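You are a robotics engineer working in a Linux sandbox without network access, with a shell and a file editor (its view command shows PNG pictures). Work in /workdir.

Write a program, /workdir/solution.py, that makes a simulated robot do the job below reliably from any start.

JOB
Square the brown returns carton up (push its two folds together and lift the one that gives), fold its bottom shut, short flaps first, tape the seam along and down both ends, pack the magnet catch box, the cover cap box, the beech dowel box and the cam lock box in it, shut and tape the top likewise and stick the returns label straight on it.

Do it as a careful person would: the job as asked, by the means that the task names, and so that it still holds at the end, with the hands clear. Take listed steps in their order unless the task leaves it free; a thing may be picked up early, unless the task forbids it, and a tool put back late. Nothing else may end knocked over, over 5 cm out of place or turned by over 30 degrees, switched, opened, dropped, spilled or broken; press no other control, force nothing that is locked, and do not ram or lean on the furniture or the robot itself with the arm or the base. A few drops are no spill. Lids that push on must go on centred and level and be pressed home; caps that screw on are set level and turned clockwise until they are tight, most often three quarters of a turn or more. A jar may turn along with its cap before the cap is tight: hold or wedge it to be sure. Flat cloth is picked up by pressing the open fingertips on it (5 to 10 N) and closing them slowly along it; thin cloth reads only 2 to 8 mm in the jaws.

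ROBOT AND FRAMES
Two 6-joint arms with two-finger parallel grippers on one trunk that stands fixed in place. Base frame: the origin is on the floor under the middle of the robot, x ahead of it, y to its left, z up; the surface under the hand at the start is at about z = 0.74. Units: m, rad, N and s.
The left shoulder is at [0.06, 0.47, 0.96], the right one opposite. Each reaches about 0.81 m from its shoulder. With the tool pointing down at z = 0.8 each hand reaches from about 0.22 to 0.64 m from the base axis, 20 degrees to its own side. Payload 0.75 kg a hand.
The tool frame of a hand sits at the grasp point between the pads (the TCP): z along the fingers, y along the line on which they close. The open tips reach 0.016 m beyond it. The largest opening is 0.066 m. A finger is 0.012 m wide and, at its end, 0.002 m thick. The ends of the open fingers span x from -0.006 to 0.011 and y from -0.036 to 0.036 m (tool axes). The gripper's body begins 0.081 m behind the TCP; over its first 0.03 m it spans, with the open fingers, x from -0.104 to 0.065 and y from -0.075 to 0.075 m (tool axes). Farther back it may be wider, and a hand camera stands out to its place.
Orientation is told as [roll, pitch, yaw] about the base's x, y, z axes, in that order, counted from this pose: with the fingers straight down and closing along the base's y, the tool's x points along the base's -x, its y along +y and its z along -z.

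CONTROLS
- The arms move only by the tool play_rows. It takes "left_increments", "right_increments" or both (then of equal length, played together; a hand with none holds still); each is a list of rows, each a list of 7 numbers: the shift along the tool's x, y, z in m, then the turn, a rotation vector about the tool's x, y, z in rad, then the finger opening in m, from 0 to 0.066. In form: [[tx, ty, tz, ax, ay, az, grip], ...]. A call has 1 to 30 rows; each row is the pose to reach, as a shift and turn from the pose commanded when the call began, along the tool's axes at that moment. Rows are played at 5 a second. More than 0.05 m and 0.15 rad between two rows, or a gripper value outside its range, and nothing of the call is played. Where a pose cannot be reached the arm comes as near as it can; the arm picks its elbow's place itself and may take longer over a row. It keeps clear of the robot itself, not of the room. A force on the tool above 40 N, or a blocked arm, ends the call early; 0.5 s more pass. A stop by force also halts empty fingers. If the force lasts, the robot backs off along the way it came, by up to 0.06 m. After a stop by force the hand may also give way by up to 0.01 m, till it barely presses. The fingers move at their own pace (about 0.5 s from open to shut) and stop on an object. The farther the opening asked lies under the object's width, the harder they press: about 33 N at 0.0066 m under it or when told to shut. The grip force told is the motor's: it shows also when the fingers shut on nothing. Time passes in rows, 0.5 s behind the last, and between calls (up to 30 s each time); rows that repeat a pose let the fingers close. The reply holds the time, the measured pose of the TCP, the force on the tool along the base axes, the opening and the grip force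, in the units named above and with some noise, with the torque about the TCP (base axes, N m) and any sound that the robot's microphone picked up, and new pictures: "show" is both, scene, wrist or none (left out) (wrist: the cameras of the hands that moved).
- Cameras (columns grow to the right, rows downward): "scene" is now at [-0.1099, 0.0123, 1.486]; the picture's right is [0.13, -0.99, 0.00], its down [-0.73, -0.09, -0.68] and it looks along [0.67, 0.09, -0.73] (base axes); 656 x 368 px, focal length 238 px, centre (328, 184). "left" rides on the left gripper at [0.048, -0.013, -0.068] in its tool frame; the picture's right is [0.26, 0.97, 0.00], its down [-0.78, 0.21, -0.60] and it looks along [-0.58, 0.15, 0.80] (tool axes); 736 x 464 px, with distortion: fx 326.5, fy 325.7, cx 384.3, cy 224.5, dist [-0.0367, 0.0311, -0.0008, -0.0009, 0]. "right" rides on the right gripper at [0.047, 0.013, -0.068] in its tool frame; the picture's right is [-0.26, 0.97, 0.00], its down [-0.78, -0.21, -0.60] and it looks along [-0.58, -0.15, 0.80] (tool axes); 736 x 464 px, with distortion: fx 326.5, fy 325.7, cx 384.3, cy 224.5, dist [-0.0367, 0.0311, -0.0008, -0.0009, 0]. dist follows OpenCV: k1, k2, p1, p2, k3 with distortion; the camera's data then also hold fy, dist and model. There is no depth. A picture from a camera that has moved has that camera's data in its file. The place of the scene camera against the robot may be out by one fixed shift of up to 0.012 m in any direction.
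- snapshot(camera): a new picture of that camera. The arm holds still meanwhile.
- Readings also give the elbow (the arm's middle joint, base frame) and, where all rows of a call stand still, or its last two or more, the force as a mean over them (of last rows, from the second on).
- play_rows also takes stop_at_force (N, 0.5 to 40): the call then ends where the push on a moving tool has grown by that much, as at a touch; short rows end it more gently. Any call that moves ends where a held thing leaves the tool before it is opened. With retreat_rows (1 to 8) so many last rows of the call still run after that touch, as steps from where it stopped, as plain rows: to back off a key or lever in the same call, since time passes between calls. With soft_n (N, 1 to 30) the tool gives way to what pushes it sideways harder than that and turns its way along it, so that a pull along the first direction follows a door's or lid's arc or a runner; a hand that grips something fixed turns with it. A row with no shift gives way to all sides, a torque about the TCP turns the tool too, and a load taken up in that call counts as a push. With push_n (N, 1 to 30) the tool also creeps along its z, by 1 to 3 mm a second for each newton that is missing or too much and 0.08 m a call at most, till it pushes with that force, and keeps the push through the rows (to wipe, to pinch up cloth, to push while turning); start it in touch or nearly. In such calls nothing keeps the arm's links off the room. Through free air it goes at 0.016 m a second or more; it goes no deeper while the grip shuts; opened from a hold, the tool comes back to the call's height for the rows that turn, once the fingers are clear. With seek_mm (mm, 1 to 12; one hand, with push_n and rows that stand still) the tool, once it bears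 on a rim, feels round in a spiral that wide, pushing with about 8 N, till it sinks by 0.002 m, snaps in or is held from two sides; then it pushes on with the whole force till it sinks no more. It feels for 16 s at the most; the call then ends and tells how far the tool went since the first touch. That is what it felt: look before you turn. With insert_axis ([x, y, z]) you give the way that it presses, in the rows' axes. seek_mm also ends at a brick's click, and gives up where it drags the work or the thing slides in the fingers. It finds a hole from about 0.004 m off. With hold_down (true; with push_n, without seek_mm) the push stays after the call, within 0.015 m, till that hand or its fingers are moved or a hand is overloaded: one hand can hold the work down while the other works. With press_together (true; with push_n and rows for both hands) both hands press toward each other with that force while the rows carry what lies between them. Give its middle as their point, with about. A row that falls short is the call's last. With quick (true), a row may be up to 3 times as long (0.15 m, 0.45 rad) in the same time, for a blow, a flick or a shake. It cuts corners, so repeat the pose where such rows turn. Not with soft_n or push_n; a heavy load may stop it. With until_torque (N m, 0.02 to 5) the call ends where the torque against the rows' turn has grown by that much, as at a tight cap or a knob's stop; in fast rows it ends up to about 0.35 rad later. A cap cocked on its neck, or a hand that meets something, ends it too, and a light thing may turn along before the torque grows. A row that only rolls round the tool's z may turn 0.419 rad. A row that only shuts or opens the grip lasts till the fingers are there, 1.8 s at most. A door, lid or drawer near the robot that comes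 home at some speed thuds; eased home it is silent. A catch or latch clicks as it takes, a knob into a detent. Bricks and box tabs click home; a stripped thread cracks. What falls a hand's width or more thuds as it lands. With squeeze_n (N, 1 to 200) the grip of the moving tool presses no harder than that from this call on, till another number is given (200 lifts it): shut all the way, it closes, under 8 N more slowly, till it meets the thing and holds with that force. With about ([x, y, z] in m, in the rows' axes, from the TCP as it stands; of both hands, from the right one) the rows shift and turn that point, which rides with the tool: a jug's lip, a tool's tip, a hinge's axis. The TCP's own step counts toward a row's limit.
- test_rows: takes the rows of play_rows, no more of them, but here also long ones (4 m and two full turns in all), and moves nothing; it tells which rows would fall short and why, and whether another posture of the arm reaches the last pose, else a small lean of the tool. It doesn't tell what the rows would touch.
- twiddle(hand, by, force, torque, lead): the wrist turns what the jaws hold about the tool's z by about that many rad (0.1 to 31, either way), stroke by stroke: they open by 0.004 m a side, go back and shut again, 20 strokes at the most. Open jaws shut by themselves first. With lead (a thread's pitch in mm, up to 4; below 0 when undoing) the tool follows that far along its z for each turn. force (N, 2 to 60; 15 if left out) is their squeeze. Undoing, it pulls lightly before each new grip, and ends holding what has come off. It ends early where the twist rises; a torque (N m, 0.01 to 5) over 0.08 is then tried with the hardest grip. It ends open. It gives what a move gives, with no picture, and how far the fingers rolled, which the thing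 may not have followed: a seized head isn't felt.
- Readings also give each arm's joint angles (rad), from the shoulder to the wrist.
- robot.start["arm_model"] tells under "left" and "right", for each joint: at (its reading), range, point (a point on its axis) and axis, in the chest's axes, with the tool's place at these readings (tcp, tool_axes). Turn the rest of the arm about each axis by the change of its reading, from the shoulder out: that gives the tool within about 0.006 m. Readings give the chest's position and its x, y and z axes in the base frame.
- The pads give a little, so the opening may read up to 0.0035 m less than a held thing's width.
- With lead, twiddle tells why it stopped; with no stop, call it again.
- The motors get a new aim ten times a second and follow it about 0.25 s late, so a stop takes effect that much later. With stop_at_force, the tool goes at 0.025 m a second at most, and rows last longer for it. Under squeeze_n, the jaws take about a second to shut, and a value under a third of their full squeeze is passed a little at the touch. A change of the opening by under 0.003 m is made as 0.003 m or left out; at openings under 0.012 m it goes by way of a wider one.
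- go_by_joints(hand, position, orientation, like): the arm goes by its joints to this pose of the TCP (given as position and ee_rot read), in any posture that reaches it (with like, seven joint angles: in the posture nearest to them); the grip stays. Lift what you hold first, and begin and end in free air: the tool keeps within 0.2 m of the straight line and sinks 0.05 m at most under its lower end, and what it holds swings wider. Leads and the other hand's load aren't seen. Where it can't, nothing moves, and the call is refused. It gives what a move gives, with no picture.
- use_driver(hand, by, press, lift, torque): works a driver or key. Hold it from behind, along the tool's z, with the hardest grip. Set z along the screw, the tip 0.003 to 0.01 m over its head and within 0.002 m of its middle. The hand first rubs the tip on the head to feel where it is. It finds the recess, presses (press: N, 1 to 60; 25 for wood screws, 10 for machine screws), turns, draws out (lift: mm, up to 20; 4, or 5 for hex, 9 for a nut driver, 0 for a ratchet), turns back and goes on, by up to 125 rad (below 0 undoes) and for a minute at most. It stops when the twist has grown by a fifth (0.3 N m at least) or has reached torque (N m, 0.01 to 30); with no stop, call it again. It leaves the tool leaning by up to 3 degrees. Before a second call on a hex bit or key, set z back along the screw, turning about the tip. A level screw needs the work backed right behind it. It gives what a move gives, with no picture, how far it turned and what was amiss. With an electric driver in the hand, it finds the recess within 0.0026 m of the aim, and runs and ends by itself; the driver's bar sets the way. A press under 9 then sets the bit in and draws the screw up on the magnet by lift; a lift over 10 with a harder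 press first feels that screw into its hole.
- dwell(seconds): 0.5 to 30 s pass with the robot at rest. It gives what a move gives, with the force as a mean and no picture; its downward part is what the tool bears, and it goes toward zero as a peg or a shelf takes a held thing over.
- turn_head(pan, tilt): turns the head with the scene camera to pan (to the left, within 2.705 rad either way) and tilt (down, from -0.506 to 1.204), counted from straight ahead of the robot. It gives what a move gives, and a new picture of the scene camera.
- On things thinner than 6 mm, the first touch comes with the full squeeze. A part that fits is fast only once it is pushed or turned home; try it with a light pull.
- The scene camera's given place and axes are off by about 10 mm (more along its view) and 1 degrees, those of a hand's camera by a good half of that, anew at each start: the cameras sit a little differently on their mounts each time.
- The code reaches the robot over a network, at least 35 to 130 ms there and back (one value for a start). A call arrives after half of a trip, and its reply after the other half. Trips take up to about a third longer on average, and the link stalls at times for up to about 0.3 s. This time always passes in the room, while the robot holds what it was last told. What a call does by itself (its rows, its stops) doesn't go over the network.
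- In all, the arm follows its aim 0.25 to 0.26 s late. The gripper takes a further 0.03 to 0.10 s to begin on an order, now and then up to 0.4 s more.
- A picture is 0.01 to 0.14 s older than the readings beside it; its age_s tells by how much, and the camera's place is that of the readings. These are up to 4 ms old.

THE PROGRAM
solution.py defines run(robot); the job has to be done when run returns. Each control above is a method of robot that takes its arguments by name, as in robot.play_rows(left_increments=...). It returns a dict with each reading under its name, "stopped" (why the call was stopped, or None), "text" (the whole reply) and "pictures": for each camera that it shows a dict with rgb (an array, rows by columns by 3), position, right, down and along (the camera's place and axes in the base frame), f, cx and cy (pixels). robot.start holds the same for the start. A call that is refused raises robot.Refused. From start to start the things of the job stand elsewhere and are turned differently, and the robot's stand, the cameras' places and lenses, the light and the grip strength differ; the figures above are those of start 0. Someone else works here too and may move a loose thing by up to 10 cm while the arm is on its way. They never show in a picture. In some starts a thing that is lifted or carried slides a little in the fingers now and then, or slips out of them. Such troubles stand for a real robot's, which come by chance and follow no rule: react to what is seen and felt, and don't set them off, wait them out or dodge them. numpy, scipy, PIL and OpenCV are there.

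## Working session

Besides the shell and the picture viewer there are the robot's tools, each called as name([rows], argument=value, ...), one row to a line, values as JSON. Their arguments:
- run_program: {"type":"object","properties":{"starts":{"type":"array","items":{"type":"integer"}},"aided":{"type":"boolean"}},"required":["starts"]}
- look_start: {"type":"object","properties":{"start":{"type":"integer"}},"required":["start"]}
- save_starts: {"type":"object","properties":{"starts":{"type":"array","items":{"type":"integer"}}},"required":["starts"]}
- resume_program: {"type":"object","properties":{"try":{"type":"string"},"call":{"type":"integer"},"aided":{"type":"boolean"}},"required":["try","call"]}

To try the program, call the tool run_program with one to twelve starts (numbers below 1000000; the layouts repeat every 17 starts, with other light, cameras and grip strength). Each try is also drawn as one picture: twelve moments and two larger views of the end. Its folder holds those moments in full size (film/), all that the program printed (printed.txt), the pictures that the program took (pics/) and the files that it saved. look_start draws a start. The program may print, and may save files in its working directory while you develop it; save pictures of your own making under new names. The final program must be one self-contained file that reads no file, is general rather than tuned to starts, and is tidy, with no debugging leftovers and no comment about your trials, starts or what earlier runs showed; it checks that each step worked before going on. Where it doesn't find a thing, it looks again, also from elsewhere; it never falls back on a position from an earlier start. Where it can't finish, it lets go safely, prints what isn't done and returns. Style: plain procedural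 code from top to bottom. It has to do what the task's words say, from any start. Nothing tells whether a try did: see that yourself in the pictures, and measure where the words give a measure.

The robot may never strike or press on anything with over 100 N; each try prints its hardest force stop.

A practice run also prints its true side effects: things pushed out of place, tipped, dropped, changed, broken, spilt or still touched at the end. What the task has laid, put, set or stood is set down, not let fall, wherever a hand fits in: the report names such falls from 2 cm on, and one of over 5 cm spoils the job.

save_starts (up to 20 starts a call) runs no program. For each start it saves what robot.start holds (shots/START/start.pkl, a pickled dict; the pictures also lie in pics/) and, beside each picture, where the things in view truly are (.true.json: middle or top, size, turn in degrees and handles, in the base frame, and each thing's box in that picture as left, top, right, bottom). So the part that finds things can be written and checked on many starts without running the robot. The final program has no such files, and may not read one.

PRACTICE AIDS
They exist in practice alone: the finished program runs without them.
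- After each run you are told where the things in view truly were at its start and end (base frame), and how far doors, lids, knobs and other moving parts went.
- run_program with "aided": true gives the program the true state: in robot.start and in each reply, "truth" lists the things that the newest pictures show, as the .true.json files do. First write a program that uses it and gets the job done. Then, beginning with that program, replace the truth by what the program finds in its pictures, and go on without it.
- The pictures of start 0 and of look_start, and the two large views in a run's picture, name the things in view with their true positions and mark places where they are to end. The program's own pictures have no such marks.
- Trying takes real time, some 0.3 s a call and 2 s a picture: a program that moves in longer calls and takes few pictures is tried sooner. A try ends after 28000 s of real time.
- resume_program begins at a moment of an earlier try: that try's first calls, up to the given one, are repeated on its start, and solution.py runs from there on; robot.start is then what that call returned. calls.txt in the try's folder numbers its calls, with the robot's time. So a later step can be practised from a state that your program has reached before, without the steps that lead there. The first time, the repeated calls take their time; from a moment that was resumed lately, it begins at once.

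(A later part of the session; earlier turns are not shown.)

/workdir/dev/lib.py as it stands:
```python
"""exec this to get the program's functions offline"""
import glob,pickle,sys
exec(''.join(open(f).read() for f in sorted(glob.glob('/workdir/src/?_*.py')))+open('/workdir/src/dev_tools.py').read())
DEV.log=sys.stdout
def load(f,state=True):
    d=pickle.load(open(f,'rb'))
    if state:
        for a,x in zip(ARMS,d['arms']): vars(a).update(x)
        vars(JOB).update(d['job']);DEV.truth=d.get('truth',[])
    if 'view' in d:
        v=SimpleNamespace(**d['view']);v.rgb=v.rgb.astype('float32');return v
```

run_program(starts=[1,2,3,5,8,10,13,14], aided=true)

```text
start 1: the program ran to its end; ended at 1298 s after 736 calls; force stops 1, the hardest at 40 N; side effects: none; picture: runs/080_start1/film.png
truly, at the start (base frame, m): brown returns carton middle [0.459, 0.054, 0.742], turned -82.0 degrees; magnet catch box middle [0.353, 0.4, 0.767], turned -98.0 degrees; brown returns carton inside top [0.415, 0.048, 0.818], turned -82.0 degrees; cover cap box middle [0.338, 0.297, 0.767], turned -98.0 degrees; beech dowel box middle [0.448, 0.386, 0.767], turned -98.0 degrees; cam lock box middle [0.433, 0.283, 0.767], turned -98.0 degrees; returns label middle [0.517, -0.276, 0.815], turned -77.0 degrees; returns board middle [0.393, 0.341, 0.744], turned -98.0 degrees; brown returns carton front bottom flap middle [0.371, 0.042, 0.742], turned to 0.0 degrees (shut 90.0, open 0.0); brown returns carton left bottom flap middle [0.37, 0.072, 0.748], turned to 0.0 degrees (shut 90.0, open 0.0); brown returns carton back bottom flap middle [0.391, -0.107, 0.751], turned to 0.0 degrees (shut 90.0, open 0.0); brown returns carton left wall middle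 [0.455, 0.084, 0.748], turned to 2.0 degrees (shut 90.0, open 0.0); brown returns carton back wall middle [0.479, -0.095, 0.751], turned to 178.0 degrees (shut 90.0, open 0.0); pink polishing cloth middle [0.678, 0.507, 0.756], its own corners [[0.552, 0.471, 0.742], [0.648, 0.524, 0.741], [0.771, 0.617, 0.741], [0.734, 0.442, 0.741]], 24% lying open; brown returns carton left top flap middle [0.539, 0.095, 0.748], turned to 0.0 degrees (shut 90.0, open 0.0); brown returns carton front top flap middle [0.547, 0.066, 0.742], turned to 0.0 degrees (shut 90.0, open 0.0)
truly, at the end (base frame, m): brown returns carton middle [0.432, 0.056, 0.792], turned -53.0 degrees; returns label middle [0.347, -0.009, 0.845], turned 37.0 degrees; red tape gun middle [0.433, -0.449, 0.769], turned -8.0 degrees; returns board middle [0.393, 0.342, 0.744], turned -98.0 degrees; label feeder middle [0.542, -0.271, 0.777], turned -77.0 degrees; brown returns carton left wall middle [0.307, 0.094, 0.792], turned to 88.7 degrees (shut 90.0, open 0.0); brown returns carton left top flap middle [0.331, 0.064, 0.836], turned to 94.3 degrees (shut 90.0, open 0.0)
truly, parts that move: brown returns carton front bottom flap turns from 90 (shut) to 0 (open) degrees: 0 at the start, -2.1 to 90.4 on the way, 90 at the end; brown returns carton left bottom flap turns from 90 (shut) to 0 (open) degrees: 0 at the start, 0 to 154.8 on the way, 89.8 at the end; brown returns carton back bottom flap turns from 90 (shut) to 0 (open) degrees: 0 at the start, -1.3 to 90.6 on the way, 90 at the end; brown returns carton left wall turns from 90 (shut) to 0 (open) degrees: 2 at the start, 2 to 135 on the way, 88.7 at the end; brown returns carton back wall turns from 90 (shut) to 0 (open) degrees: 178 at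 the start, 45 to 178 on the way, 91.3 at the end; brown returns carton left top flap turns from 90 (shut) to 0 (open) degrees: 0 at the start, 0 to 155.1 on the way, 94.3 at the end; brown returns carton front top flap turns from 90 (shut) to 0 (open) degrees: 0 at the start, -69.7 to 90.6 on the way, 90.5 at the end; brown returns carton back top flap turns from 90 (shut) to 0 (open) degrees: 0 at the start, -68.7 to 90.5 on the way, 90.4 at the end

start 2: the program ran to its end; ended at 434 s after 189 calls; force stops 0; side effects: none; picture: runs/080_start2/film.png
truly, at the start (base frame, m): brown returns carton middle [0.43, -0.004, 0.742], turned -88.0 degrees; magnet catch box middle [0.354, 0.286, 0.767], turned -71.0 degrees; brown returns carton inside top [0.385, -0.005, 0.818], turned -88.0 degrees; cover cap box middle [0.388, 0.188, 0.767], turned -71.0 degrees; beech dowel box middle [0.444, 0.318, 0.767], turned -71.0 degrees; cam lock box middle [0.478, 0.22, 0.767], turned -71.0 degrees; returns label middle [0.551, -0.317, 0.815], turned -78.0 degrees; returns board middle [0.416, 0.253, 0.744], turned -71.0 degrees; brown returns carton back bottom flap middle [0.346, -0.156, 0.751], turned to 0.0 degrees (shut 90.0, open 0.0); brown returns carton front bottom flap middle [0.341, -0.007, 0.742], turned to 0.0 degrees (shut 90.0, open 0.0); brown returns carton left bottom flap middle [0.344, 0.024, 0.748], turned to 0.0 degrees (shut 90.0, open 0.0); brown returns carton back wall middle [0.434, -0.153, 0.751], turned to 178.0 degrees (shut 90.0, open 0.0); brown returns carton left wall middle [0.429, 0.026, 0.748], turned to 2.0 degrees (shut 90.0, open 0.0); brown returns carton back top flap middle [0.523, -0.151, 0.751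], turned to 0.0 degrees (shut 90.0, open 0.0); brown returns carton left top flap middle [0.514, 0.029, 0.748], turned to 0.0 degrees (shut 90.0, open 0.0); brown returns carton front top flap middle [0.518, -0.001, 0.742], turned to 0.0 degrees (shut 90.0, open 0.0)
truly, at the end (base frame, m): brown returns carton middle [0.43, -0.004, 0.742], turned -88.0 degrees; magnet catch box middle [0.354, 0.286, 0.767], turned -71.0 degrees; brown returns carton inside top [0.385, -0.005, 0.818], turned -88.0 degrees; cover cap box middle [0.388, 0.188, 0.767], turned -71.0 degrees; beech dowel box middle [0.444, 0.318, 0.767], turned -71.0 degrees; cam lock box middle [0.478, 0.22, 0.767], turned -71.0 degrees; returns label middle [0.551, -0.317, 0.815], turned -78.0 degrees; returns board middle [0.416, 0.253, 0.744], turned -71.0 degrees; brown returns carton right bottom flap middle [0.351, -0.186, 0.744], turned to -0.0 degrees (shut 90.0, open 0.0); brown returns carton back bottom flap middle [0.346, -0.156, 0.751], turned to 0.0 degrees (shut 90.0, open 0.0); brown returns carton right wall middle [0.435, -0.184, 0.744], turned to 2.0 degrees (shut 90.0, open 0.0); label feeder middle [0.577, -0.312, 0.777], turned -78.0 degrees
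truly, parts that move: brown returns carton back bottom flap turns from 90 (shut) to 0 (open) degrees: 0 at the start, 0 to 0 on the way, 0 at the end; brown returns carton front bottom flap turns from 90 (shut) to 0 (open) degrees: 0 at the start, 0 to 0 on the way, 0 at the end; brown returns carton left bottom flap turns from 90 (shut) to 0 (open) degrees: 0 at the start, 0 to 0 on the way, 0 at the end; brown returns carton back wall turns from 90 (shut) to 0 (open) degrees: 178 at the start, 178 to 178 on the way, 178 at the end; brown returns carton left wall turns from 90 (shut) to 0 (open) degrees: 2 at the start, 2 to 2 on the way, 2 at the end; brown returns carton back top flap turns from 90 (shut) to 0 (open) degrees: 0 at the start, 0 to 0 on the way, 0 at the end; brown returns carton left top flap turns from 90 (shut) to 0 (open) degrees: 0 at the start, 0 to 0 on the way, 0 at the end; brown returns carton front top flap turns from 90 (shut) to 0 (open) degrees: 0 at the start, 0 to 0 on the way, 0 at the end
FAILED <run_path>.Trouble: the label is not to be seen

start 3: the program ran to its end; ended at 1101 s after 599 calls; force stops 0; side effects: returns front top is still touched; returns gun is still touched; picture: runs/080_start3/film.png
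truly, at the start (base frame, m): brown returns carton middle [0.41, 0.005, 0.742], turned -90.0 degrees; magnet catch box middle [0.447, 0.315, 0.767], turned 159.0 degrees; brown returns carton inside top [0.365, 0.005, 0.818], turned -90.0 degrees; cover cap box middle [0.35, 0.353, 0.767], turned 159.0 degrees; beech dowel box middle [0.412, 0.225, 0.767], turned 159.0 degrees; cam lock box middle [0.315, 0.263, 0.767], turned 159.0 degrees; returns label middle [0.514, -0.335, 0.815], turned -90.0 degrees; returns board middle [0.381, 0.289, 0.744], turned 159.0 degrees; brown returns carton back bottom flap middle [0.321, -0.145, 0.751], turned to 0.0 degrees (shut 90.0, open 0.0); brown returns carton front bottom flap middle [0.321, 0.005, 0.742], turned to 0.0 degrees (shut 90.0, open 0.0); brown returns carton back wall middle [0.41, -0.145, 0.751], turned to 178.0 degrees (shut 90.0, open 0.0); brown returns carton left bottom flap middle [0.325, 0.035, 0.748], turned to 0.0 degrees (shut 90.0, open 0.0); brown returns carton left wall middle [0.41, 0.035, 0.748], turned to 2.0 degrees (shut 90.0, open 0.0); brown returns carton back top flap middle [0.499, -0.145, 0.751], turned to 0.0 degrees (shut 90.0, open 0.0); brown returns carton front top flap middle [0.499, 0.005, 0.742], turned to 0.0 degrees (shut 90.0, open 0.0); brown returns carton left top flap middle [0.495, 0.035, 0.748], turned to 0.0 degrees (shut 90.0, open 0.0)
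truly, at the end (base frame, m): brown returns carton middle [0.443, 0.051, 0.792], turned -54.0 degrees; magnet catch box middle [0.429, 0.006, 0.765], turned -143.0 degrees; cover cap box middle [0.397, 0.047, 0.764], turned -143.0 degrees; beech dowel box middle [0.367, -0.039, 0.764], turned 36.0 degrees; returns label middle [0.514, -0.335, 0.815], turned -90.0 degrees; brown returns carton front top flap middle [0.413, 0.029, 0.843], turned to 90.5 degrees (shut 90.0, open 0.0); red tape gun middle [0.265, 0.168, 0.888], turned -58.0 degrees; brown returns carton left top flap middle [0.343, 0.061, 0.836], turned to 95.1 degrees (shut 90.0, open 0.0); brown returns carton left wall middle [0.319, 0.091, 0.792], turned to 88.5 degrees (shut 90.0, open 0.0); brown returns carton back top flap middle [0.352, -0.02, 0.843], turned to 90.4 degrees (shut 90.0, open 0.0); brown returns carton front bottom flap middle [0.413, 0.029, 0.742], turned to 90.0 degrees (shut 90.0, open 0.0); brown returns carton right top flap middle [0.422, -0.051, 0.837], turned to 92.6 degrees (shut 90.0, open 0.0); brown returns carton back wall middle [0.322, -0.042, 0.792], turned to 91.5 degrees (shut 90.0, open 0.0); brown returns carton right bottom flap middle [0.422, -0.051, 0.745], turned to 89.7 degrees (shut 90.0, open 0.0); brown returns carton right wall middle [0.445, -0.082, 0.792], turned to 88.5 degrees (shut 90.0, open 0.0); returns board middle [0.381, 0.289, 0.744], turned 159.0 degrees
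truly, parts that move: brown returns carton back bottom flap turns from 90 (shut) to 0 (open) degrees: 0 at the start, -3.3 to 90.5 on the way, 90.2 at the end; brown returns carton front bottom flap turns from 90 (shut) to 0 (open) degrees: 0 at the start, -4.2 to 90.4 on the way, 90 at the end; brown returns carton back wall turns from 90 (shut) to 0 (open) degrees: 178 at the start, 45 to 178 on the way, 91.5 at the end; brown returns carton left bottom flap turns from 90 (shut) to 0 (open) degrees: 0 at the start, 0 to 154.7 on the way, 89.8 at the end; brown returns carton left wall turns from 90 (shut) to 0 (open) degrees: 2 at the start, 2 to 135 on the way, 88.5 at the end; brown returns carton back top flap turns from 90 (shut) to 0 (open) degrees: 0 at the start, -71 to 90.5 on the way, 90.4 at the end; brown returns carton front top flap turns from 90 (shut) to 0 (open) degrees: 0 at the start, -67.4 to 90.6 on the way, 90.5 at the end; brown returns carton left top flap turns from 90 (shut) to 0 (open) degrees: 0 at the start, 0 to 154.7 on the way, 95.1 at the end
FAILED <run_path>.Trouble: stopped in row 3 (right hand): the arm was blocked; the commanded pose is now the measured one

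start 5: the program ran to its end; ended at 1001 s after 488 calls; force stops 0; side effects: none; picture: runs/080_start5/film.png
truly, at the start (base frame, m): magnet catch box middle [0.408, 0.401, 0.767], turned 179.0 degrees; brown returns carton inside top [0.325, -0.035, 0.818], turned -63.0 degrees; cover cap box middle [0.304, 0.403, 0.767], turned 179.0 degrees; beech dowel box middle [0.406, 0.305, 0.767], turned 179.0 degrees; cam lock box middle [0.302, 0.307, 0.767], turned 179.0 degrees; returns label middle [0.501, -0.325, 0.815], turned -75.0 degrees; brown returns carton left wall middle [0.351, 0.012, 0.748], turned to 2.0 degrees (shut 90.0, open 0.0); brown returns carton left bottom flap middle [0.275, -0.027, 0.748], turned to 0.0 degrees (shut 90.0, open 0.0); brown returns carton front bottom flap middle [0.285, -0.056, 0.742], turned to 0.0 degrees (shut 90.0, open 0.0); brown returns carton left top flap middle [0.426, 0.051, 0.748], turned to 0.0 degrees (shut 90.0, open 0.0); brown returns carton back wall middle [0.433, -0.148, 0.751], turned to 178.0 degrees (shut 90.0, open 0.0); brown returns carton front top flap middle [0.443, 0.025, 0.742], turned to 0.0 degrees (shut 90.0, open 0.0); brown returns carton back bottom flap middle [0.354, -0.189, 0.751], turned to 0.0 degrees (shut 90.0, open 0.0); brown returns carton back top flap middle [0.512, -0.108, 0.751], turned to 0.0 degrees (shut 90.0, open 0.0); returns board middle [0.355, 0.354, 0.744], turned 179.0 degrees; label feeder middle [0.526, -0.318, 0.777], turned -75.0 degrees
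truly, at the end (base frame, m): brown returns carton middle [0.364, -0.015, 0.742], turned -63.0 degrees; magnet catch box middle [0.408, 0.401, 0.767], turned 179.0 degrees; brown returns carton inside top [0.325, -0.035, 0.818], turned -63.0 degrees; cover cap box middle [0.304, 0.403, 0.767], turned 179.0 degrees; beech dowel box middle [0.406, 0.305, 0.767], turned 179.0 degrees; cam lock box middle [0.302, 0.307, 0.767], turned 179.0 degrees; returns label middle [0.501, -0.325, 0.815], turned -75.0 degrees; returns board middle [0.355, 0.354, 0.744], turned 179.0 degrees; red tape gun middle [0.467, -0.493, 0.769], turned -3.0 degrees; brown returns carton right bottom flap middle [0.371, -0.214, 0.744], turned to -0.0 degrees (shut 90.0, open 0.0); brown returns carton back bottom flap middle [0.354, -0.189, 0.751], turned to 0.0 degrees (shut 90.0, open 0.0); label feeder middle [0.526, -0.318, 0.777], turned -75.0 degrees
truly, parts that move: brown returns carton left wall turns from 90 (shut) to 0 (open) degrees: 2 at the start, 2 to 2 on the way, 2 at the end; brown returns carton left bottom flap turns from 90 (shut) to 0 (open) degrees: 0 at the start, 0 to 0 on the way, 0 at the end; brown returns carton front bottom flap turns from 90 (shut) to 0 (open) degrees: 0 at the start, 0 to 0 on the way, 0 at the end; brown returns carton left top flap turns from 90 (shut) to 0 (open) degrees: 0 at the start, 0 to 0 on the way, 0 at the end; brown returns carton back wall turns from 90 (shut) to 0 (open) degrees: 178 at the start, 178 to 178 on the way, 178 at the end; brown returns carton front top flap turns from 90 (shut) to 0 (open) degrees: 0 at the start, 0 to 0 on the way, 0 at the end; brown returns carton back bottom flap turns from 90 (shut) to 0 (open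) degrees: 0 at the start, 0 to 0 on the way, 0 at the end; brown returns carton back top flap turns from 90 (shut) to 0 (open) degrees: 0 at the start, 0 to 0 on the way, 0 at the end
FAILED <run_path>.Trouble: the cameras could not be calibrated on the flat carton

start 8: the program ran to its end; ended at 848 s after 431 calls; force stops 1, the hardest at 49 N; side effects: returns covers is still touched; returns left top is still touched; returns catches does not stay where it was left; returns does not stay where it was left; picture: runs/080_start8/film.png
truly, at the start (base frame, m): brown returns carton middle [0.401, -0.129, 0.742], turned -96.0 degrees; magnet catch box middle [0.298, 0.171, 0.767], turned -44.0 degrees; brown returns carton inside top [0.357, -0.125, 0.818], turned -96.0 degrees; cover cap box middle [0.373, 0.1, 0.767], turned -44.0 degrees; beech dowel box middle [0.365, 0.241, 0.767], turned -44.0 degrees; cam lock box middle [0.44, 0.169, 0.767], turned -44.0 degrees; returns label middle [0.527, -0.41, 0.815], turned -103.0 degrees; brown returns carton back wall middle [0.386, -0.278, 0.751], turned to 178.0 degrees (shut 90.0, open 0.0); brown returns carton back bottom flap middle [0.298, -0.27, 0.751], turned to 0.0 degrees (shut 90.0, open 0.0); brown returns carton back top flap middle [0.475, -0.287, 0.751], turned to 0.0 degrees (shut 90.0, open 0.0); brown returns carton left wall middle [0.404, -0.099, 0.748], turned to 2.0 degrees (shut 90.0, open 0.0); brown returns carton front bottom flap middle [0.313, -0.12, 0.742], turned to 0.0 degrees (shut 90.0, open 0.0); brown returns carton front top flap middle [0.489, -0.138, 0.742], turned to 0.0 degrees (shut 90.0, open 0.0); brown returns carton left bottom flap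 middle [0.319, -0.091, 0.748], turned to 0.0 degrees (shut 90.0, open 0.0); returns board middle [0.369, 0.17, 0.744], turned -44.0 degrees; brown returns carton left top flap middle [0.488, -0.107, 0.748], turned to 0.0 degrees (shut 90.0, open 0.0)
truly, at the end (base frame, m): brown returns carton middle [0.425, -0.009, 0.795], turned -60.0 degrees; magnet catch box middle [0.41, -0.059, 0.768], turned 29.0 degrees; brown returns carton inside top [0.359, -0.048, 0.75], turned -60.0 degrees; cover cap box middle [0.355, 0.022, 0.822], turned 37.0 degrees; beech dowel box middle [0.392, 0.296, 0.767], turned -45.0 degrees; cam lock box middle [0.465, 0.219, 0.767], turned -55.0 degrees; returns label middle [0.527, -0.41, 0.815], turned -103.0 degrees; brown returns carton left top flap middle [0.301, 0.053, 0.876], turned to -14.3 degrees (shut 90.0, open 0.0); brown returns carton left wall middle [0.307, 0.044, 0.792], turned to 88.2 degrees (shut 90.0, open 0.0); brown returns carton front top flap middle [0.441, 0.002, 0.878], turned to -30.0 degrees (shut 90.0, open 0.0); brown returns carton left bottom flap middle [0.327, 0.01, 0.746], turned to 90.0 degrees (shut 90.0, open 0.0); brown returns carton front bottom flap middle [0.393, -0.029, 0.744], turned to 90.0 degrees (shut 90.0, open 0.0); brown returns carton back wall middle [0.294, -0.089, 0.795], turned to 91.8 degrees (shut 90.0, open 0.0); brown returns carton back bottom flap middle [0.328, -0.071, 0.744], turned to 90.3 degrees (shut 90.0, open 0.0); brown returns carton back top flap middle [0.273, -0.099, 0.875], turned to -37.9 degrees (shut 90.0, open 0.0); brown returns carton right bottom flap middle [0.393, -0.11, 0.749], turned to 90.0 degrees (shut 90.0, open 0.0)
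truly, parts that move: brown returns carton back wall turns from 90 (shut) to 0 (open) degrees: 178 at the start, 45 to 178 on the way, 91.8 at the end; brown returns carton back bottom flap turns from 90 (shut) to 0 (open) degrees: 0 at the start, -4.7 to 90.5 on the way, 90.3 at the end; brown returns carton back top flap turns from 90 (shut) to 0 (open) degrees: 0 at the start, -69.1 to 6.2 on the way, -37.9 at the end; brown returns carton left wall turns from 90 (shut) to 0 (open) degrees: 2 at the start, 2 to 135 on the way, 88.2 at the end; brown returns carton front bottom flap turns from 90 (shut) to 0 (open) degrees: 0 at the start, -5.6 to 90.4 on the way, 90 at the end; brown returns carton front top flap turns from 90 (shut) to 0 (open) degrees: 0 at the start, -63.8 to 2.8 on the way, -30 at the end; brown returns carton left bottom flap turns from 90 (shut) to 0 (open) degrees: 0 at the start, 0 to 154.5 on the way, 90 at the end; brown returns carton left top flap turns from 90 (shut) to 0 (open) degrees: 0 at the start, -16.7 to 2 on the way, -14.3 at the end
FAILED <run_path>.Trouble: stopped in row 3 (left hand): the force on the tool passed its limit at 49 N (the readings are from after the stop); the commanded pose is now the measured one

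start 10: the program ran to its end; ended at 522 s after 312 calls; force stops 0; side effects: returns back bottom is still touched; returns gun is still touched; picture: runs/080_start10/film.png
truly, at the start (base frame, m): brown returns carton middle [0.464, 0.054, 0.742], turned -77.0 degrees; magnet catch box middle [0.338, 0.294, 0.767], turned -13.0 degrees; brown returns carton inside top [0.42, 0.045, 0.818], turned -77.0 degrees; cover cap box middle [0.439, 0.27, 0.767], turned -13.0 degrees; beech dowel box middle [0.36, 0.388, 0.767], turned -13.0 degrees; cam lock box middle [0.462, 0.364, 0.767], turned -13.0 degrees; returns label middle [0.476, -0.316, 0.815], turned -104.0 degrees; brown returns carton back bottom flap middle [0.41, -0.111, 0.751], turned to 0.0 degrees (shut 90.0, open 0.0); brown returns carton front bottom flap middle [0.377, 0.035, 0.742], turned to 0.0 degrees (shut 90.0, open 0.0); brown returns carton left bottom flap middle [0.374, 0.065, 0.748], turned to 0.0 degrees (shut 90.0, open 0.0); brown returns carton back wall middle [0.497, -0.092, 0.751], turned to 178.0 degrees (shut 90.0, open 0.0); brown returns carton left wall middle [0.457, 0.084, 0.748], turned to 2.0 degrees (shut 90.0, open 0.0); returns board middle [0.4, 0.329, 0.744], turned -13.0 degrees; brown returns carton back top flap middle [0.583, -0.072, 0.751], turned to 0.0 degrees (shut 90.0, open 0.0); brown returns carton front top flap middle [0.551, 0.074, 0.742], turned to 0.0 degrees (shut 90.0, open 0.0); brown returns carton left top flap middle [0.54, 0.102, 0.748], turned to 0.0 degrees (shut 90.0, open 0.0)
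truly, at the end (base frame, m): brown returns carton middle [0.32, -0.097, 0.866], turned -48.0 degrees; magnet catch box middle [0.338, 0.294, 0.767], turned -13.0 degrees; cover cap box middle [0.439, 0.27, 0.767], turned -13.0 degrees; beech dowel box middle [0.36, 0.388, 0.767], turned -13.0 degrees; cam lock box middle [0.462, 0.364, 0.767], turned -13.0 degrees; returns label middle [0.476, -0.316, 0.815], turned -104.0 degrees; brown returns carton back bottom flap middle [0.408, -0.023, 0.917], turned to 90.4 degrees (shut 90.0, open 0.0); red tape gun middle [0.296, 0.049, 1.018], turned -51.0 degrees; brown returns carton back wall middle [0.437, 0.002, 0.866], turned to 91.7 degrees (shut 90.0, open 0.0); brown returns carton left wall middle [0.307, 0.032, 0.866], turned to 88.3 degrees (shut 90.0, open 0.0); brown returns carton front bottom flap middle [0.348, -0.072, 0.917], turned to 90.3 degrees (shut 90.0, open 0.0); brown returns carton back top flap middle [0.437, 0.002, 0.778], turned to -0.1 degrees (shut 90.0, open 0.0); brown returns carton left top flap middle [0.307, 0.032, 0.782], turned to 0.0 degrees (shut 90.0, open 0.0); brown returns carton front top flap middle [0.321, -0.096, 0.778], turned to 2.3 degrees (shut 90.0, open 0.0); returns board middle [0.4, 0.329, 0.744], turned -13.0 degrees; label feeder middle [0.501, -0.322, 0.777], turned -104.0 degrees
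truly, parts that move: brown returns carton back bottom flap turns from 90 (shut) to 0 (open) degrees: 0 at the start, -2.4 to 90.5 on the way, 90.4 at the end; brown returns carton front bottom flap turns from 90 (shut) to 0 (open) degrees: 0 at the start, -2.9 to 90.4 on the way, 90.3 at the end; brown returns carton left bottom flap turns from 90 (shut) to 0 (open) degrees: 0 at the start, 0 to 154 on the way, 91.6 at the end; brown returns carton back wall turns from 90 (shut) to 0 (open) degrees: 178 at the start, 45 to 178 on the way, 91.7 at the end; brown returns carton left wall turns from 90 (shut) to 0 (open) degrees: 2 at the start, 2 to 135 on the way, 88.3 at the end; brown returns carton back top flap turns from 90 (shut) to 0 (open) degrees: 0 at the start, -0.3 to 2.4 on the way, -0.1 at the end; brown returns carton front top flap turns from 90 (shut) to 0 (open) degrees: 0 at the start, -0.1 to 2.9 on the way, 2.3 at the end; brown returns carton left top flap turns from 90 (shut) to 0 (open) degrees: 0 at the start, 0 to 0 on the way, 0 at the end
FAILED <run_path>.Trouble: the tape is not cut

start 13: the program ran to its end; ended at 428 s after 234 calls; force stops 0; side effects: returns back bottom is still touched; returns front bottom is still touched; returns gun is still touched; picture: runs/080_start13/film.png
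truly, at the start (base frame, m): brown returns carton middle [0.429, -0.068, 0.742], turned -83.0 degrees; magnet catch box middle [0.475, 0.247, 0.767], turned -180.0 degrees; brown returns carton inside top [0.385, -0.073, 0.818], turned -83.0 degrees; cover cap box middle [0.371, 0.246, 0.767], turned -180.0 degrees; beech dowel box middle [0.475, 0.151, 0.767], turned -180.0 degrees; cam lock box middle [0.371, 0.15, 0.767], turned -180.0 degrees; returns label middle [0.573, -0.428, 0.815], turned -80.0 degrees; brown returns carton left bottom flap middle [0.341, -0.048, 0.748], turned to 0.0 degrees (shut 90.0, open 0.0); brown returns carton front bottom flap middle [0.341, -0.078, 0.742], turned to 0.0 degrees (shut 90.0, open 0.0); brown returns carton left wall middle [0.426, -0.038, 0.748], turned to 2.0 degrees (shut 90.0, open 0.0); brown returns carton back bottom flap middle [0.358, -0.227, 0.751], turned to 0.0 degrees (shut 90.0, open 0.0); brown returns carton back wall middle [0.447, -0.217, 0.751], turned to 178.0 degrees (shut 90.0, open 0.0); brown returns carton left top flap middle [0.51, -0.028, 0.748], turned to 0.0 degrees (shut 90.0, open 0.0); brown returns carton front top flap middle [0.518, -0.057, 0.742], turned to 0.0 degrees (shut 90.0, open 0.0); returns board middle [0.423, 0.198, 0.744], turned -180.0 degrees; brown returns carton back top flap middle [0.535, -0.206, 0.751], turned to 0.0 degrees (shut 90.0, open 0.0)
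truly, at the end (base frame, m): brown returns carton middle [0.317, -0.094, 0.867], turned -48.0 degrees; magnet catch box middle [0.475, 0.247, 0.767], turned -180.0 degrees; brown returns carton inside top [0.374, -0.043, 0.911], turned -48.0 degrees; cover cap box middle [0.371, 0.246, 0.767], turned -180.0 degrees; beech dowel box middle [0.475, 0.151, 0.767], turned -180.0 degrees; cam lock box middle [0.371, 0.15, 0.767], turned -180.0 degrees; returns label middle [0.573, -0.428, 0.815], turned -80.0 degrees; brown returns carton left bottom flap middle [0.329, 0.006, 0.912], turned to 92.0 degrees (shut 90.0, open 0.0); red tape gun middle [0.52, -0.187, 1.019], turned 88.0 degrees; brown returns carton left wall middle [0.305, 0.035, 0.866], turned to 87.9 degrees (shut 90.0, open 0.0); brown returns carton front bottom flap middle [0.345, -0.068, 0.918], turned to 88.4 degrees (shut 90.0, open 0.0); brown returns carton back bottom flap middle [0.406, -0.021, 0.917], turned to 90.4 degrees (shut 90.0, open 0.0); brown returns carton back wall middle [0.435, 0.005, 0.867], turned to 92.1 degrees (shut 90.0, open 0.0); brown returns carton left top flap middle [0.305, 0.035, 0.781], turned to 0.0 degrees (shut 90.0, open 0.0); brown returns carton back top flap middle [0.434, 0.004, 0.778], turned to 1.5 degrees (shut 90.0, open 0.0); brown returns carton front top flap middle [0.317, -0.094, 0.778], turned to 0.6 degrees (shut 90.0, open 0.0)
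truly, parts that move: brown returns carton left bottom flap turns from 90 (shut) to 0 (open) degrees: 0 at the start, 0 to 154.5 on the way, 92 at the end; brown returns carton front bottom flap turns from 90 (shut) to 0 (open) degrees: 0 at the start, -4.7 to 90.4 on the way, 88.4 at the end; brown returns carton left wall turns from 90 (shut) to 0 (open) degrees: 2 at the start, 2 to 135 on the way, 87.9 at the end; brown returns carton back bottom flap turns from 90 (shut) to 0 (open) degrees: 0 at the start, -4.1 to 90.4 on the way, 90.4 at the end; brown returns carton back wall turns from 90 (shut) to 0 (open) degrees: 178 at the start, 45 to 178 on the way, 92.1 at the end; brown returns carton left top flap turns from 90 (shut) to 0 (open) degrees: 0 at the start, 0 to 0 on the way, 0 at the end; brown returns carton front top flap turns from 90 (shut) to 0 (open) degrees: 0 at the start, -0.9 to 1.7 on the way, 0.6 at the end; brown returns carton back top flap turns from 90 (shut) to 0 (open) degrees: 0 at the start, 0 to 2.3 on the way, 1.5 at the end
FAILED <run_path>.Trouble: the tape does not stick to the carton

start 14: the program ran to its end; ended at 1185 s after 630 calls; force stops 0; side effects: returns board was pushed out of place; returns front top is still touched; returns gun is still touched; picture: runs/080_start14/film.png
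truly, at the start (base frame, m): brown returns carton middle [0.439, -0.075, 0.742], turned -109.0 degrees; magnet catch box middle [0.431, 0.14, 0.767], turned -4.0 degrees; brown returns carton inside top [0.397, -0.06, 0.818], turned -109.0 degrees; cover cap box middle [0.535, 0.132, 0.767], turned -4.0 degrees; beech dowel box middle [0.439, 0.236, 0.767], turned -4.0 degrees; cam lock box middle [0.543, 0.228, 0.767], turned -4.0 degrees; returns label middle [0.558, -0.411, 0.815], turned -84.0 degrees; brown returns carton left bottom flap middle [0.369, -0.018, 0.748], turned to 0.0 degrees (shut 90.0, open 0.0); brown returns carton front bottom flap middle [0.356, -0.045, 0.742], turned to 0.0 degrees (shut 90.0, open 0.0); returns board middle [0.487, 0.184, 0.744], turned -4.0 degrees; brown returns carton back bottom flap middle [0.306, -0.186, 0.751], turned to 0.0 degrees (shut 90.0, open 0.0); brown returns carton left wall middle [0.45, -0.046, 0.748], turned to 2.0 degrees (shut 90.0, open 0.0); brown returns carton back wall middle [0.39, -0.216, 0.751], turned to 178.0 degrees (shut 90.0, open 0.0); brown returns carton back top flap middle [0.473, -0.246, 0.751], turned to 0.0 degrees (shut 90.0, open 0.0); brown returns carton left top flap middle [0.53, -0.074, 0.748], turned to 0.0 degrees (shut 90.0, open 0.0); brown returns carton front top flap middle [0.523, -0.104, 0.742], turned to 0.0 degrees (shut 90.0, open 0.0)
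truly, at the end (base frame, m): brown returns carton middle [0.437, 0.051, 0.792], turned -54.0 degrees; magnet catch box middle [0.421, 0.006, 0.764], turned -144.0 degrees; beech dowel box middle [0.359, -0.039, 0.764], turned -144.0 degrees; returns label middle [0.558, -0.411, 0.815], turned -84.0 degrees; brown returns carton front top flap middle [0.406, 0.028, 0.843], turned to 90.4 degrees (shut 90.0, open 0.0); red tape gun middle [0.271, 0.154, 0.897], turned -62.0 degrees; brown returns carton left top flap middle [0.337, 0.059, 0.837], turned to 92.5 degrees (shut 90.0, open 0.0); brown returns carton left wall middle [0.313, 0.089, 0.792], turned to 87.7 degrees (shut 90.0, open 0.0); brown returns carton back top flap middle [0.347, -0.022, 0.843], turned to 90.2 degrees (shut 90.0, open 0.0); brown returns carton right top flap middle [0.416, -0.053, 0.837], turned to 92.6 degrees (shut 90.0, open 0.0); brown returns carton back wall middle [0.316, -0.045, 0.792], turned to 92.3 degrees (shut 90.0, open 0.0); brown returns carton right bottom flap middle [0.416, -0.053, 0.745], turned to 89.7 degrees (shut 90.0, open 0.0); brown returns carton right wall middle [0.44, -0.083, 0.792], turned to 87.7 degrees (shut 90.0, open 0.0); returns board middle [0.507, 0.239, 0.744], turned -6.0 degrees; pink polishing cloth middle [0.728, 0.357, 0.756], its own corners [[0.599, 0.326, 0.741], [0.698, 0.374, 0.741], [0.82, 0.467, 0.741], [0.784, 0.292, 0.741]], 24% lying open
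truly, parts that move: brown returns carton left bottom flap turns from 90 (shut) to 0 (open) degrees: 0 at the start, 0 to 154.9 on the way, 89.7 at the end; brown returns carton front bottom flap turns from 90 (shut) to 0 (open) degrees: 0 at the start, -4.6 to 90.4 on the way, 90 at the end; brown returns carton back bottom flap turns from 90 (shut) to 0 (open) degrees: 0 at the start, -4.8 to 90.4 on the way, 90.2 at the end; brown returns carton left wall turns from 90 (shut) to 0 (open) degrees: 2 at the start, 2 to 135 on the way, 87.7 at the end; brown returns carton back wall turns from 90 (shut) to 0 (open) degrees: 178 at the start, 45 to 178 on the way, 92.3 at the end; brown returns carton back top flap turns from 90 (shut) to 0 (open) degrees: 0 at the start, -69.6 to 90.4 on the way, 90.2 at the end; brown returns carton left top flap turns from 90 (shut) to 0 (open) degrees: 0 at the start, 0 to 154.4 on the way, 92.5 at the end; brown returns carton front top flap turns from 90 (shut) to 0 (open) degrees: 0 at the start, -63.5 to 90.4 on the way, 90.4 at the end
FAILED <run_path>.Trouble: stopped in row 3 (right hand): the arm was blocked; the commanded pose is now the measured one
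```

```bash
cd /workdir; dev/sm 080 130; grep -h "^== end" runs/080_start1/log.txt
```

```text
## 080_start1: end call 736 t=1298 real 2730
 square_up: TROUBLE stopped in row 9 (left hand): the force on the tool passed its limit at 40 N
## 080_start10: tape_seam call 245 t=421 real 775
 square_up: TROUBLE the arms find no way to get at the carton's folds
 tape_seam: TROUBLE the tape is not cut
 tape_seam:FAILED <run_path>.Trouble: the tape is not cut ['line 2471, in dev_run', 'line 2373, in persist', 'line 1777, in tape_s
## 080_start13: tape_seam call 202 t=375 real 667
 tape_seam: TROUBLE the tape does not stick to the carton
 tape_seam:FAILED <run_path>.Trouble: the tape does not stick to the carton ['line 2471, in dev_run', 'line 2373, in persist', 'li
## 080_start14: tape_seam2 call 563 t=1080 real 2101
 turn_upside_down: TROUBLE the carton has not turned over
 tape_seam2: TROUBLE stopped in row 3 (right hand): the arm was blocked; the commanded pose is now the measured one
 tape_seam2:FAILED <run_path>.Trouble: stopped in row 3 (right hand): the arm was blocked; the commanded pose is now the measured 
## 080_start2: look_round call 58 t=120 real 176
 look_round: TROUBLE the label is not to be seen
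 look_round: TROUBLE the label is not to be seen
 look_round: TROUBLE the label is not to be seen
 look_round:FAILED <run_path>.Trouble: the label is not to be seen ['line 2471, in dev_run', 'line 2373, in persist', 'line 2232, 
## 080_start3: tape_seam2 call 539 t=1007 real 2048
 pack_boxes: LOST stopped in row 3 (left hand): the held thing left the tool; the commanded pose is now the measured one
 tape_seam2: TROUBLE stopped in row 3 (right hand): the arm was blocked; the commanded pose is now the measured one
 tape_seam2:FAILED <run_path>.Trouble: stopped in row 3 (right hand): the arm was blocked; the commanded pose is now the measured 
## 080_start5: calibrate call 6 t=8 real 11
 calibrate: TROUBLE the cameras could not be calibrated on the flat carton
 calibrate: TROUBLE the cameras could not be calibrated on the flat carton
 calibrate: TROUBLE the cameras could not be calibrated on the flat carton
 calibrate:FAILED <run_path>.Trouble: the cameras could not be calibrated on the flat carton ['line 2471, in dev_run', 'line 2373,
## 080_start8: pack_boxes call 381 t=778 real 1536
 open_top: TROUBLE a pose is out of reach
 pack_boxes: TROUBLE stopped in row 3 (left hand): the force on the tool passed its limit at 49 N
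 pack_boxes:FAILED <run_path>.Trouble: stopped in row 3 (left hand): the force on the tool passed its limit at 49 N
== end call 736 t=1298 real 2730
```

View /workdir/runs/080_start1/film.png

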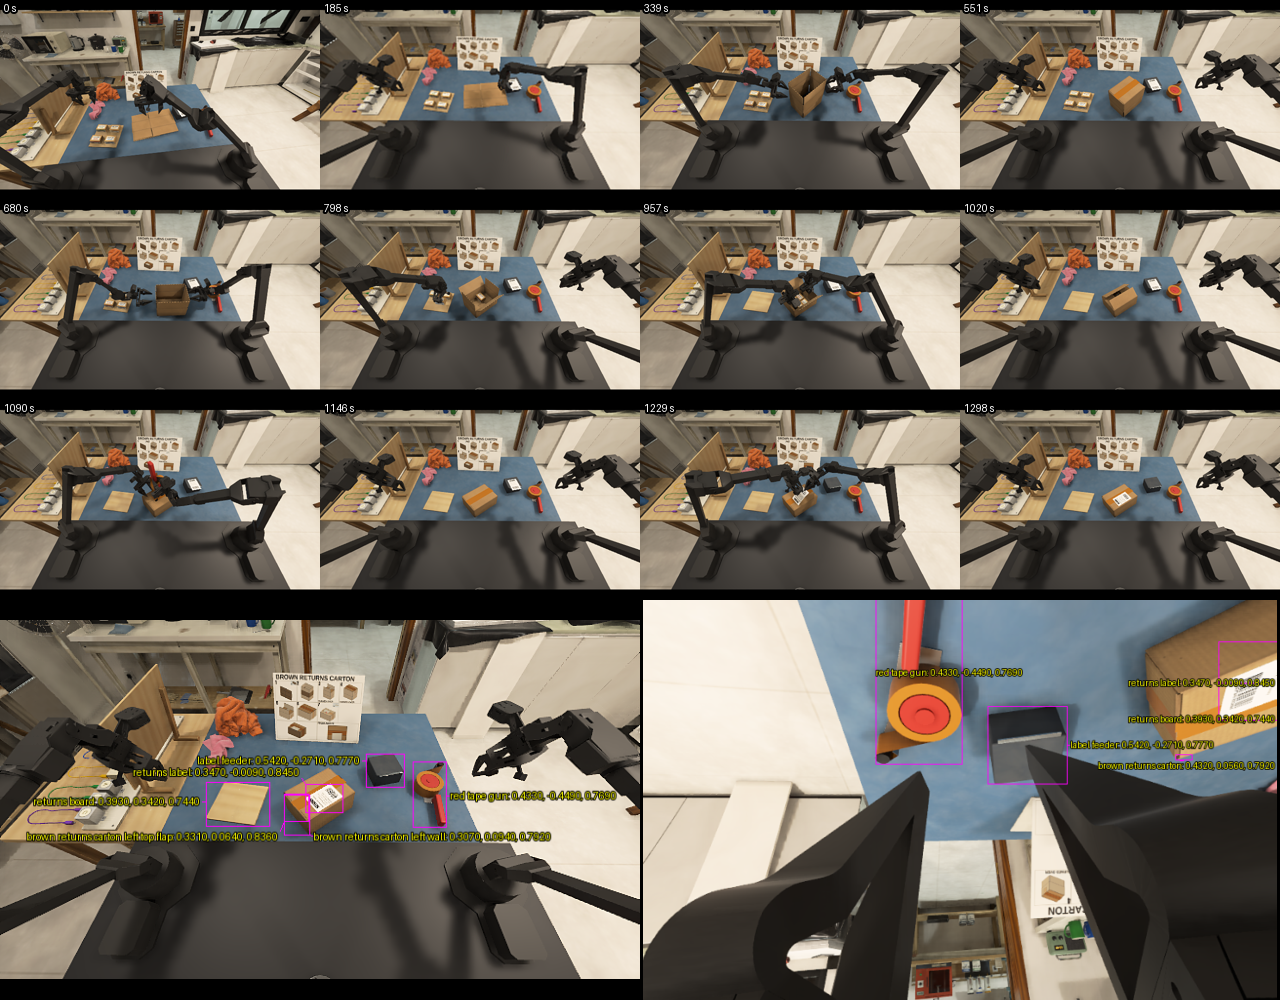

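```bash
cd /workdir && grep -v "^    [0-9]* [lr] p" runs/080_start5/log.txt | head -60 | grep -v "^  v0" | cut -c1-160 | tr '\n' '|' | cut -c1-1500; echo; grep -v "^    [0-9]* [lr] p" runs/080_start2/log.txt | sed -n '/^== look_round/,$p' | grep -i -A1 -B1 "label" | head -24 | cut -c1-100; cat dev/u1.py; python3 dev/u1.py 'runs/080_start5/v002*' 'runs/080_start5/v004*' 'runs/080_start5/v014*' 'runs/080_start5/v016*' 'runs/080_start2/v026*' 'runs/080_start2/v027*'
```

```text
   edge 0.205 card 0.67|== calibrate call 6 t=8 real 11|flat score 0.83|   sight 173 0.11|   sight 160 0.15|   sight 116 0.12|   sight 146 0.13|   sight 150 0.2|   sight 118 0.1|   sight 152 0.17|   sight 110 0.18|   sight 134 0.11|   sight 128 0.21|   sight 173 0.18|   sight 175 0.1|misfit [2.5 2.8 2.3 3.6 3.7 3.4 4.3 1.5 3.8 2.8]|flat score 0.83|   sight 174 0.09|   sight 154 0.13|   sight 116 0.15|   sight 145 0.15|   sight 146 0.21|   sight 120 0.09|   sight 160 0.18|   sight 128 0.28|   sight 126 0.24|   sight 177 0.2|

  v028s_look_round t=141  phi=90.0 
    label spot [0.92, 0.79, 0.77]
  v029r_look_round t=149 
    label spot [0.67, 0.64, 0.64]
  v030r_look_round t=154 
    label spot [0.69, 0.68, 0.64]
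  v031s_look_round t=160  phi=90.0 
    label spot [0.92, 0.79, 0.77]
  v032r_look_round t=168 
    label spot [0.7, 0.63, 0.62]
  v033r_look_round t=173 
    label spot [0.71, 0.67, 0.64]
  v034r_look_round t=179 
    label spot [0.62, 0.61, 0.6]
  v035r_look_round t=182 
    label spot [0.81, 0.75, 0.75]
    label [1.5 1.4 0.2 -0.1 -0.0 36.9] 0.08
    label [-1.1 5.3 0.0 -0.0 -0.0 118.3] 0.32
  v036s_look_round t=185 K[0.432 -0.079 0.746] x[-0.03 1.00 0.00] z[1.00 0.03 -0.00] phi=2.0 
    label spot [0.93, 0.79, 0.78]
  v037r_look_round t=193 
    label spot [0.73, 0.72, 0.67]
  v038r_look_round t=205 
    label spot [0.7, 0.65, 0.6]
exec(open('/workdir/dev/lib.py').read())
ims=[]
for f in sys.argv[1:]:
    v=load(glob.glob(f)[0]);ims.append(v.rgb.astype('uint8'))
while len(ims)%2: ims.append(ims[0]*0)
cv2.imwrite('/workdir/dev/v.png',np.vstack([np.hstack(ims[k:k+2]) for k in range(0,len(ims),2)])[...,::-1])Traceback (most recent call last):
  File "/workdir/dev/u1.py", line 6, in <module>
    cv2.imwrite('/workdir/dev/v.png',np.vstack([np.hstack(ims[k:k+2]) for k in range(0,len(ims),2)])[...,::-1])
                                                ~~~~~~~~~^^^^^^^^^^^^
    return _nx.concatenate(arrs, 1, dtype=dtype, casting=casting)
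           ~~~~~~~~~~~~~~~^^^^^^^^^^^^^^^^^^^^^^^^^^^^^^^^^^^^^^^
ValueError: all the input array dimensions except for the concatenation axis must match exactly, but along dimension 0, the array at index 0 has size 368 and the array at index 1 has size 464
```

View /workdir/dev/v.png

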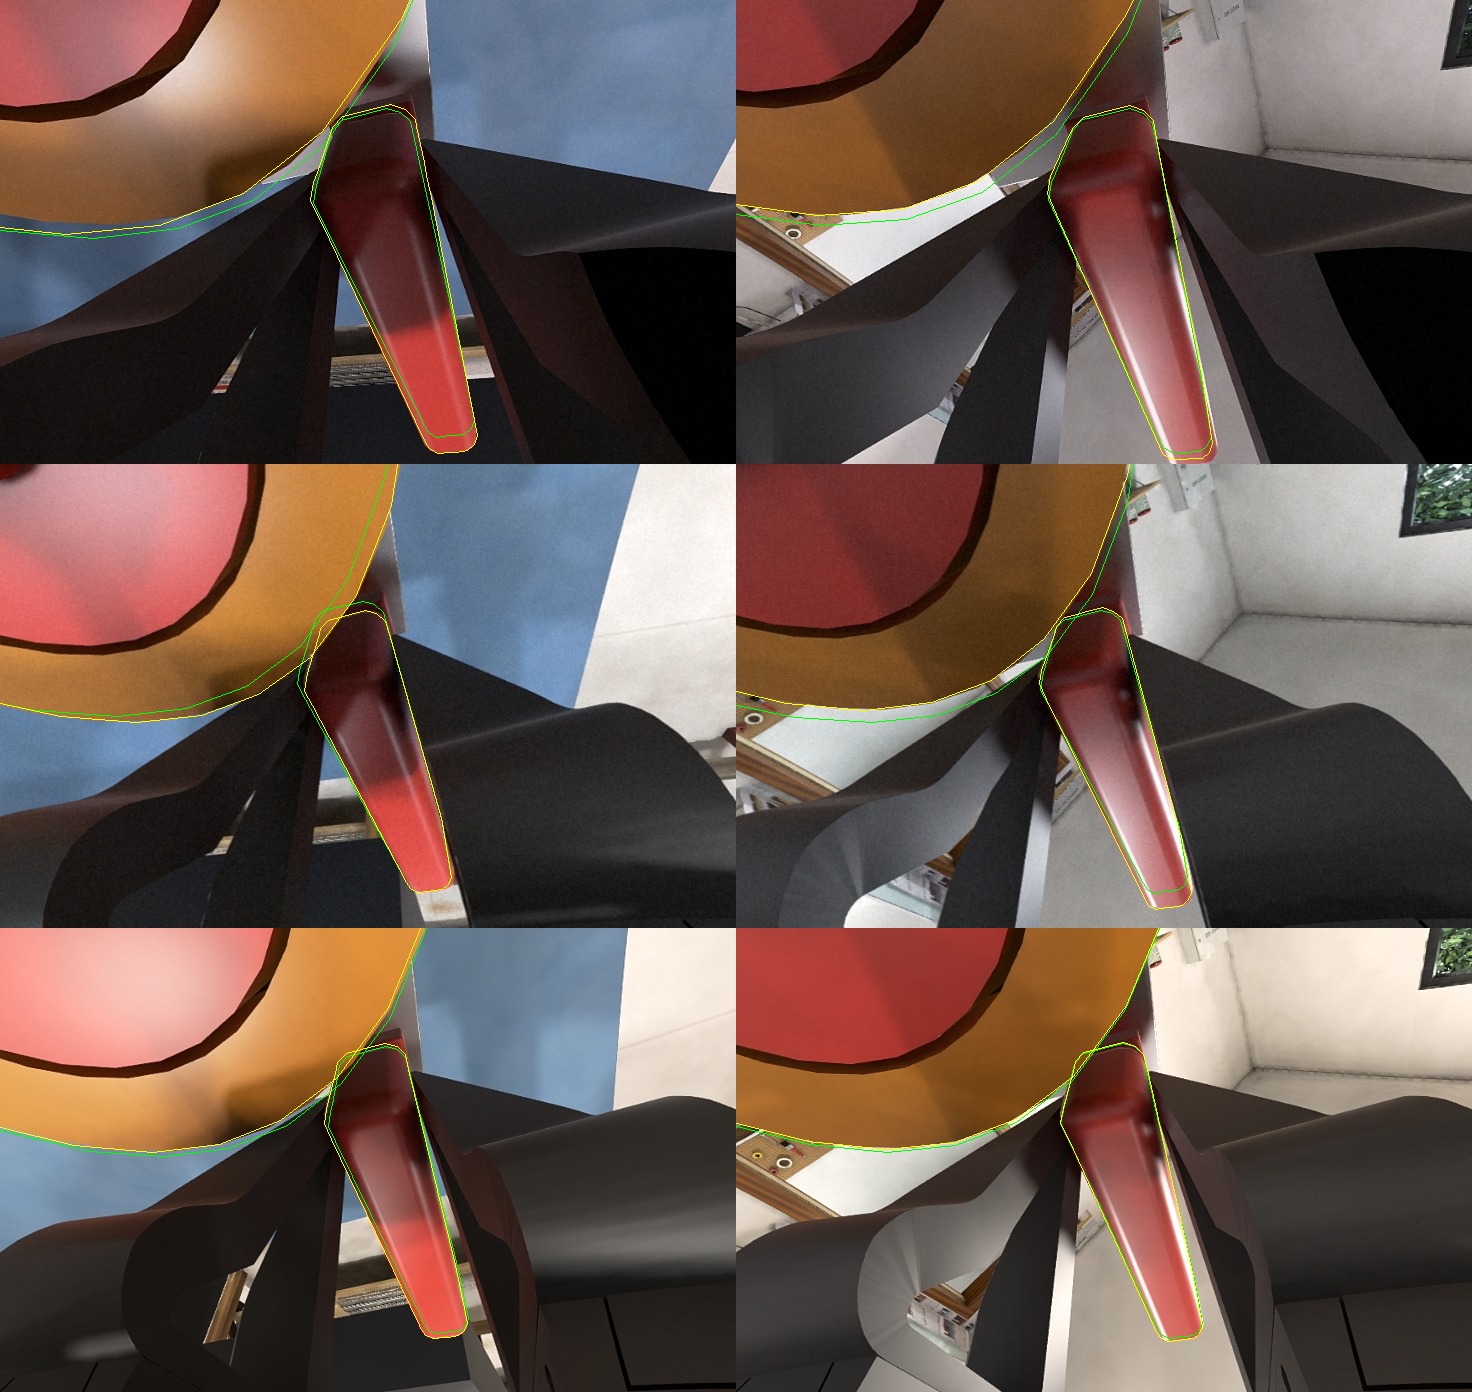

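```bash
cd /workdir && cat > dev/u1.py <<'E'
exec(open('/workdir/dev/lib.py').read())
ims=[]
for f in sys.argv[1:]:
    v=load(glob.glob(f)[0]);ims.append(cv2.resize(v.rgb.astype('uint8'),(512,322),interpolation=cv2.INTER_AREA))
n=3 if len(ims)>4 else 2
while len(ims)%n: ims.append(ims[0]*0)
cv2.imwrite('/workdir/dev/v.png',np.vstack([np.hstack(ims[k:k+n]) for k in range(0,len(ims),n)])[...,::-1])
E
grep -v "^    [0-9]* [lr] p" runs/080_start5/log.txt | head -40 | awk '{printf "%s ", $1}' | cut -c1-700;  python3 dev/u1.py 'runs/080_start5/v004*' 'runs/080_start5/v014*' 'runs/080_start5/v016*' 'runs/080_start2/v028*' 'runs/080_start2/v029*' 'runs/080_start2/v032*'
```

```text
v001s_ edge == v002s_calibrate flat sight v003l_calibrate sight v004l_calibrate sight v005l_calibrate sight v006l_calibrate sight v007l_calibrate sight v008l_calibrate sight v009l_calibrate sight v010l_calibrate sight v011l_calibrate sight v012l_calibrate sight v013r_calibrate v014r_calibrate v015r_calibrate v016r_calibrate v017r_calibrate v018r_calibrate v019r_calibrate v020r_calibrate v021r_calibrate v022r_calibrate v023s_calibrate sight misfit v024s_calibrate 
```

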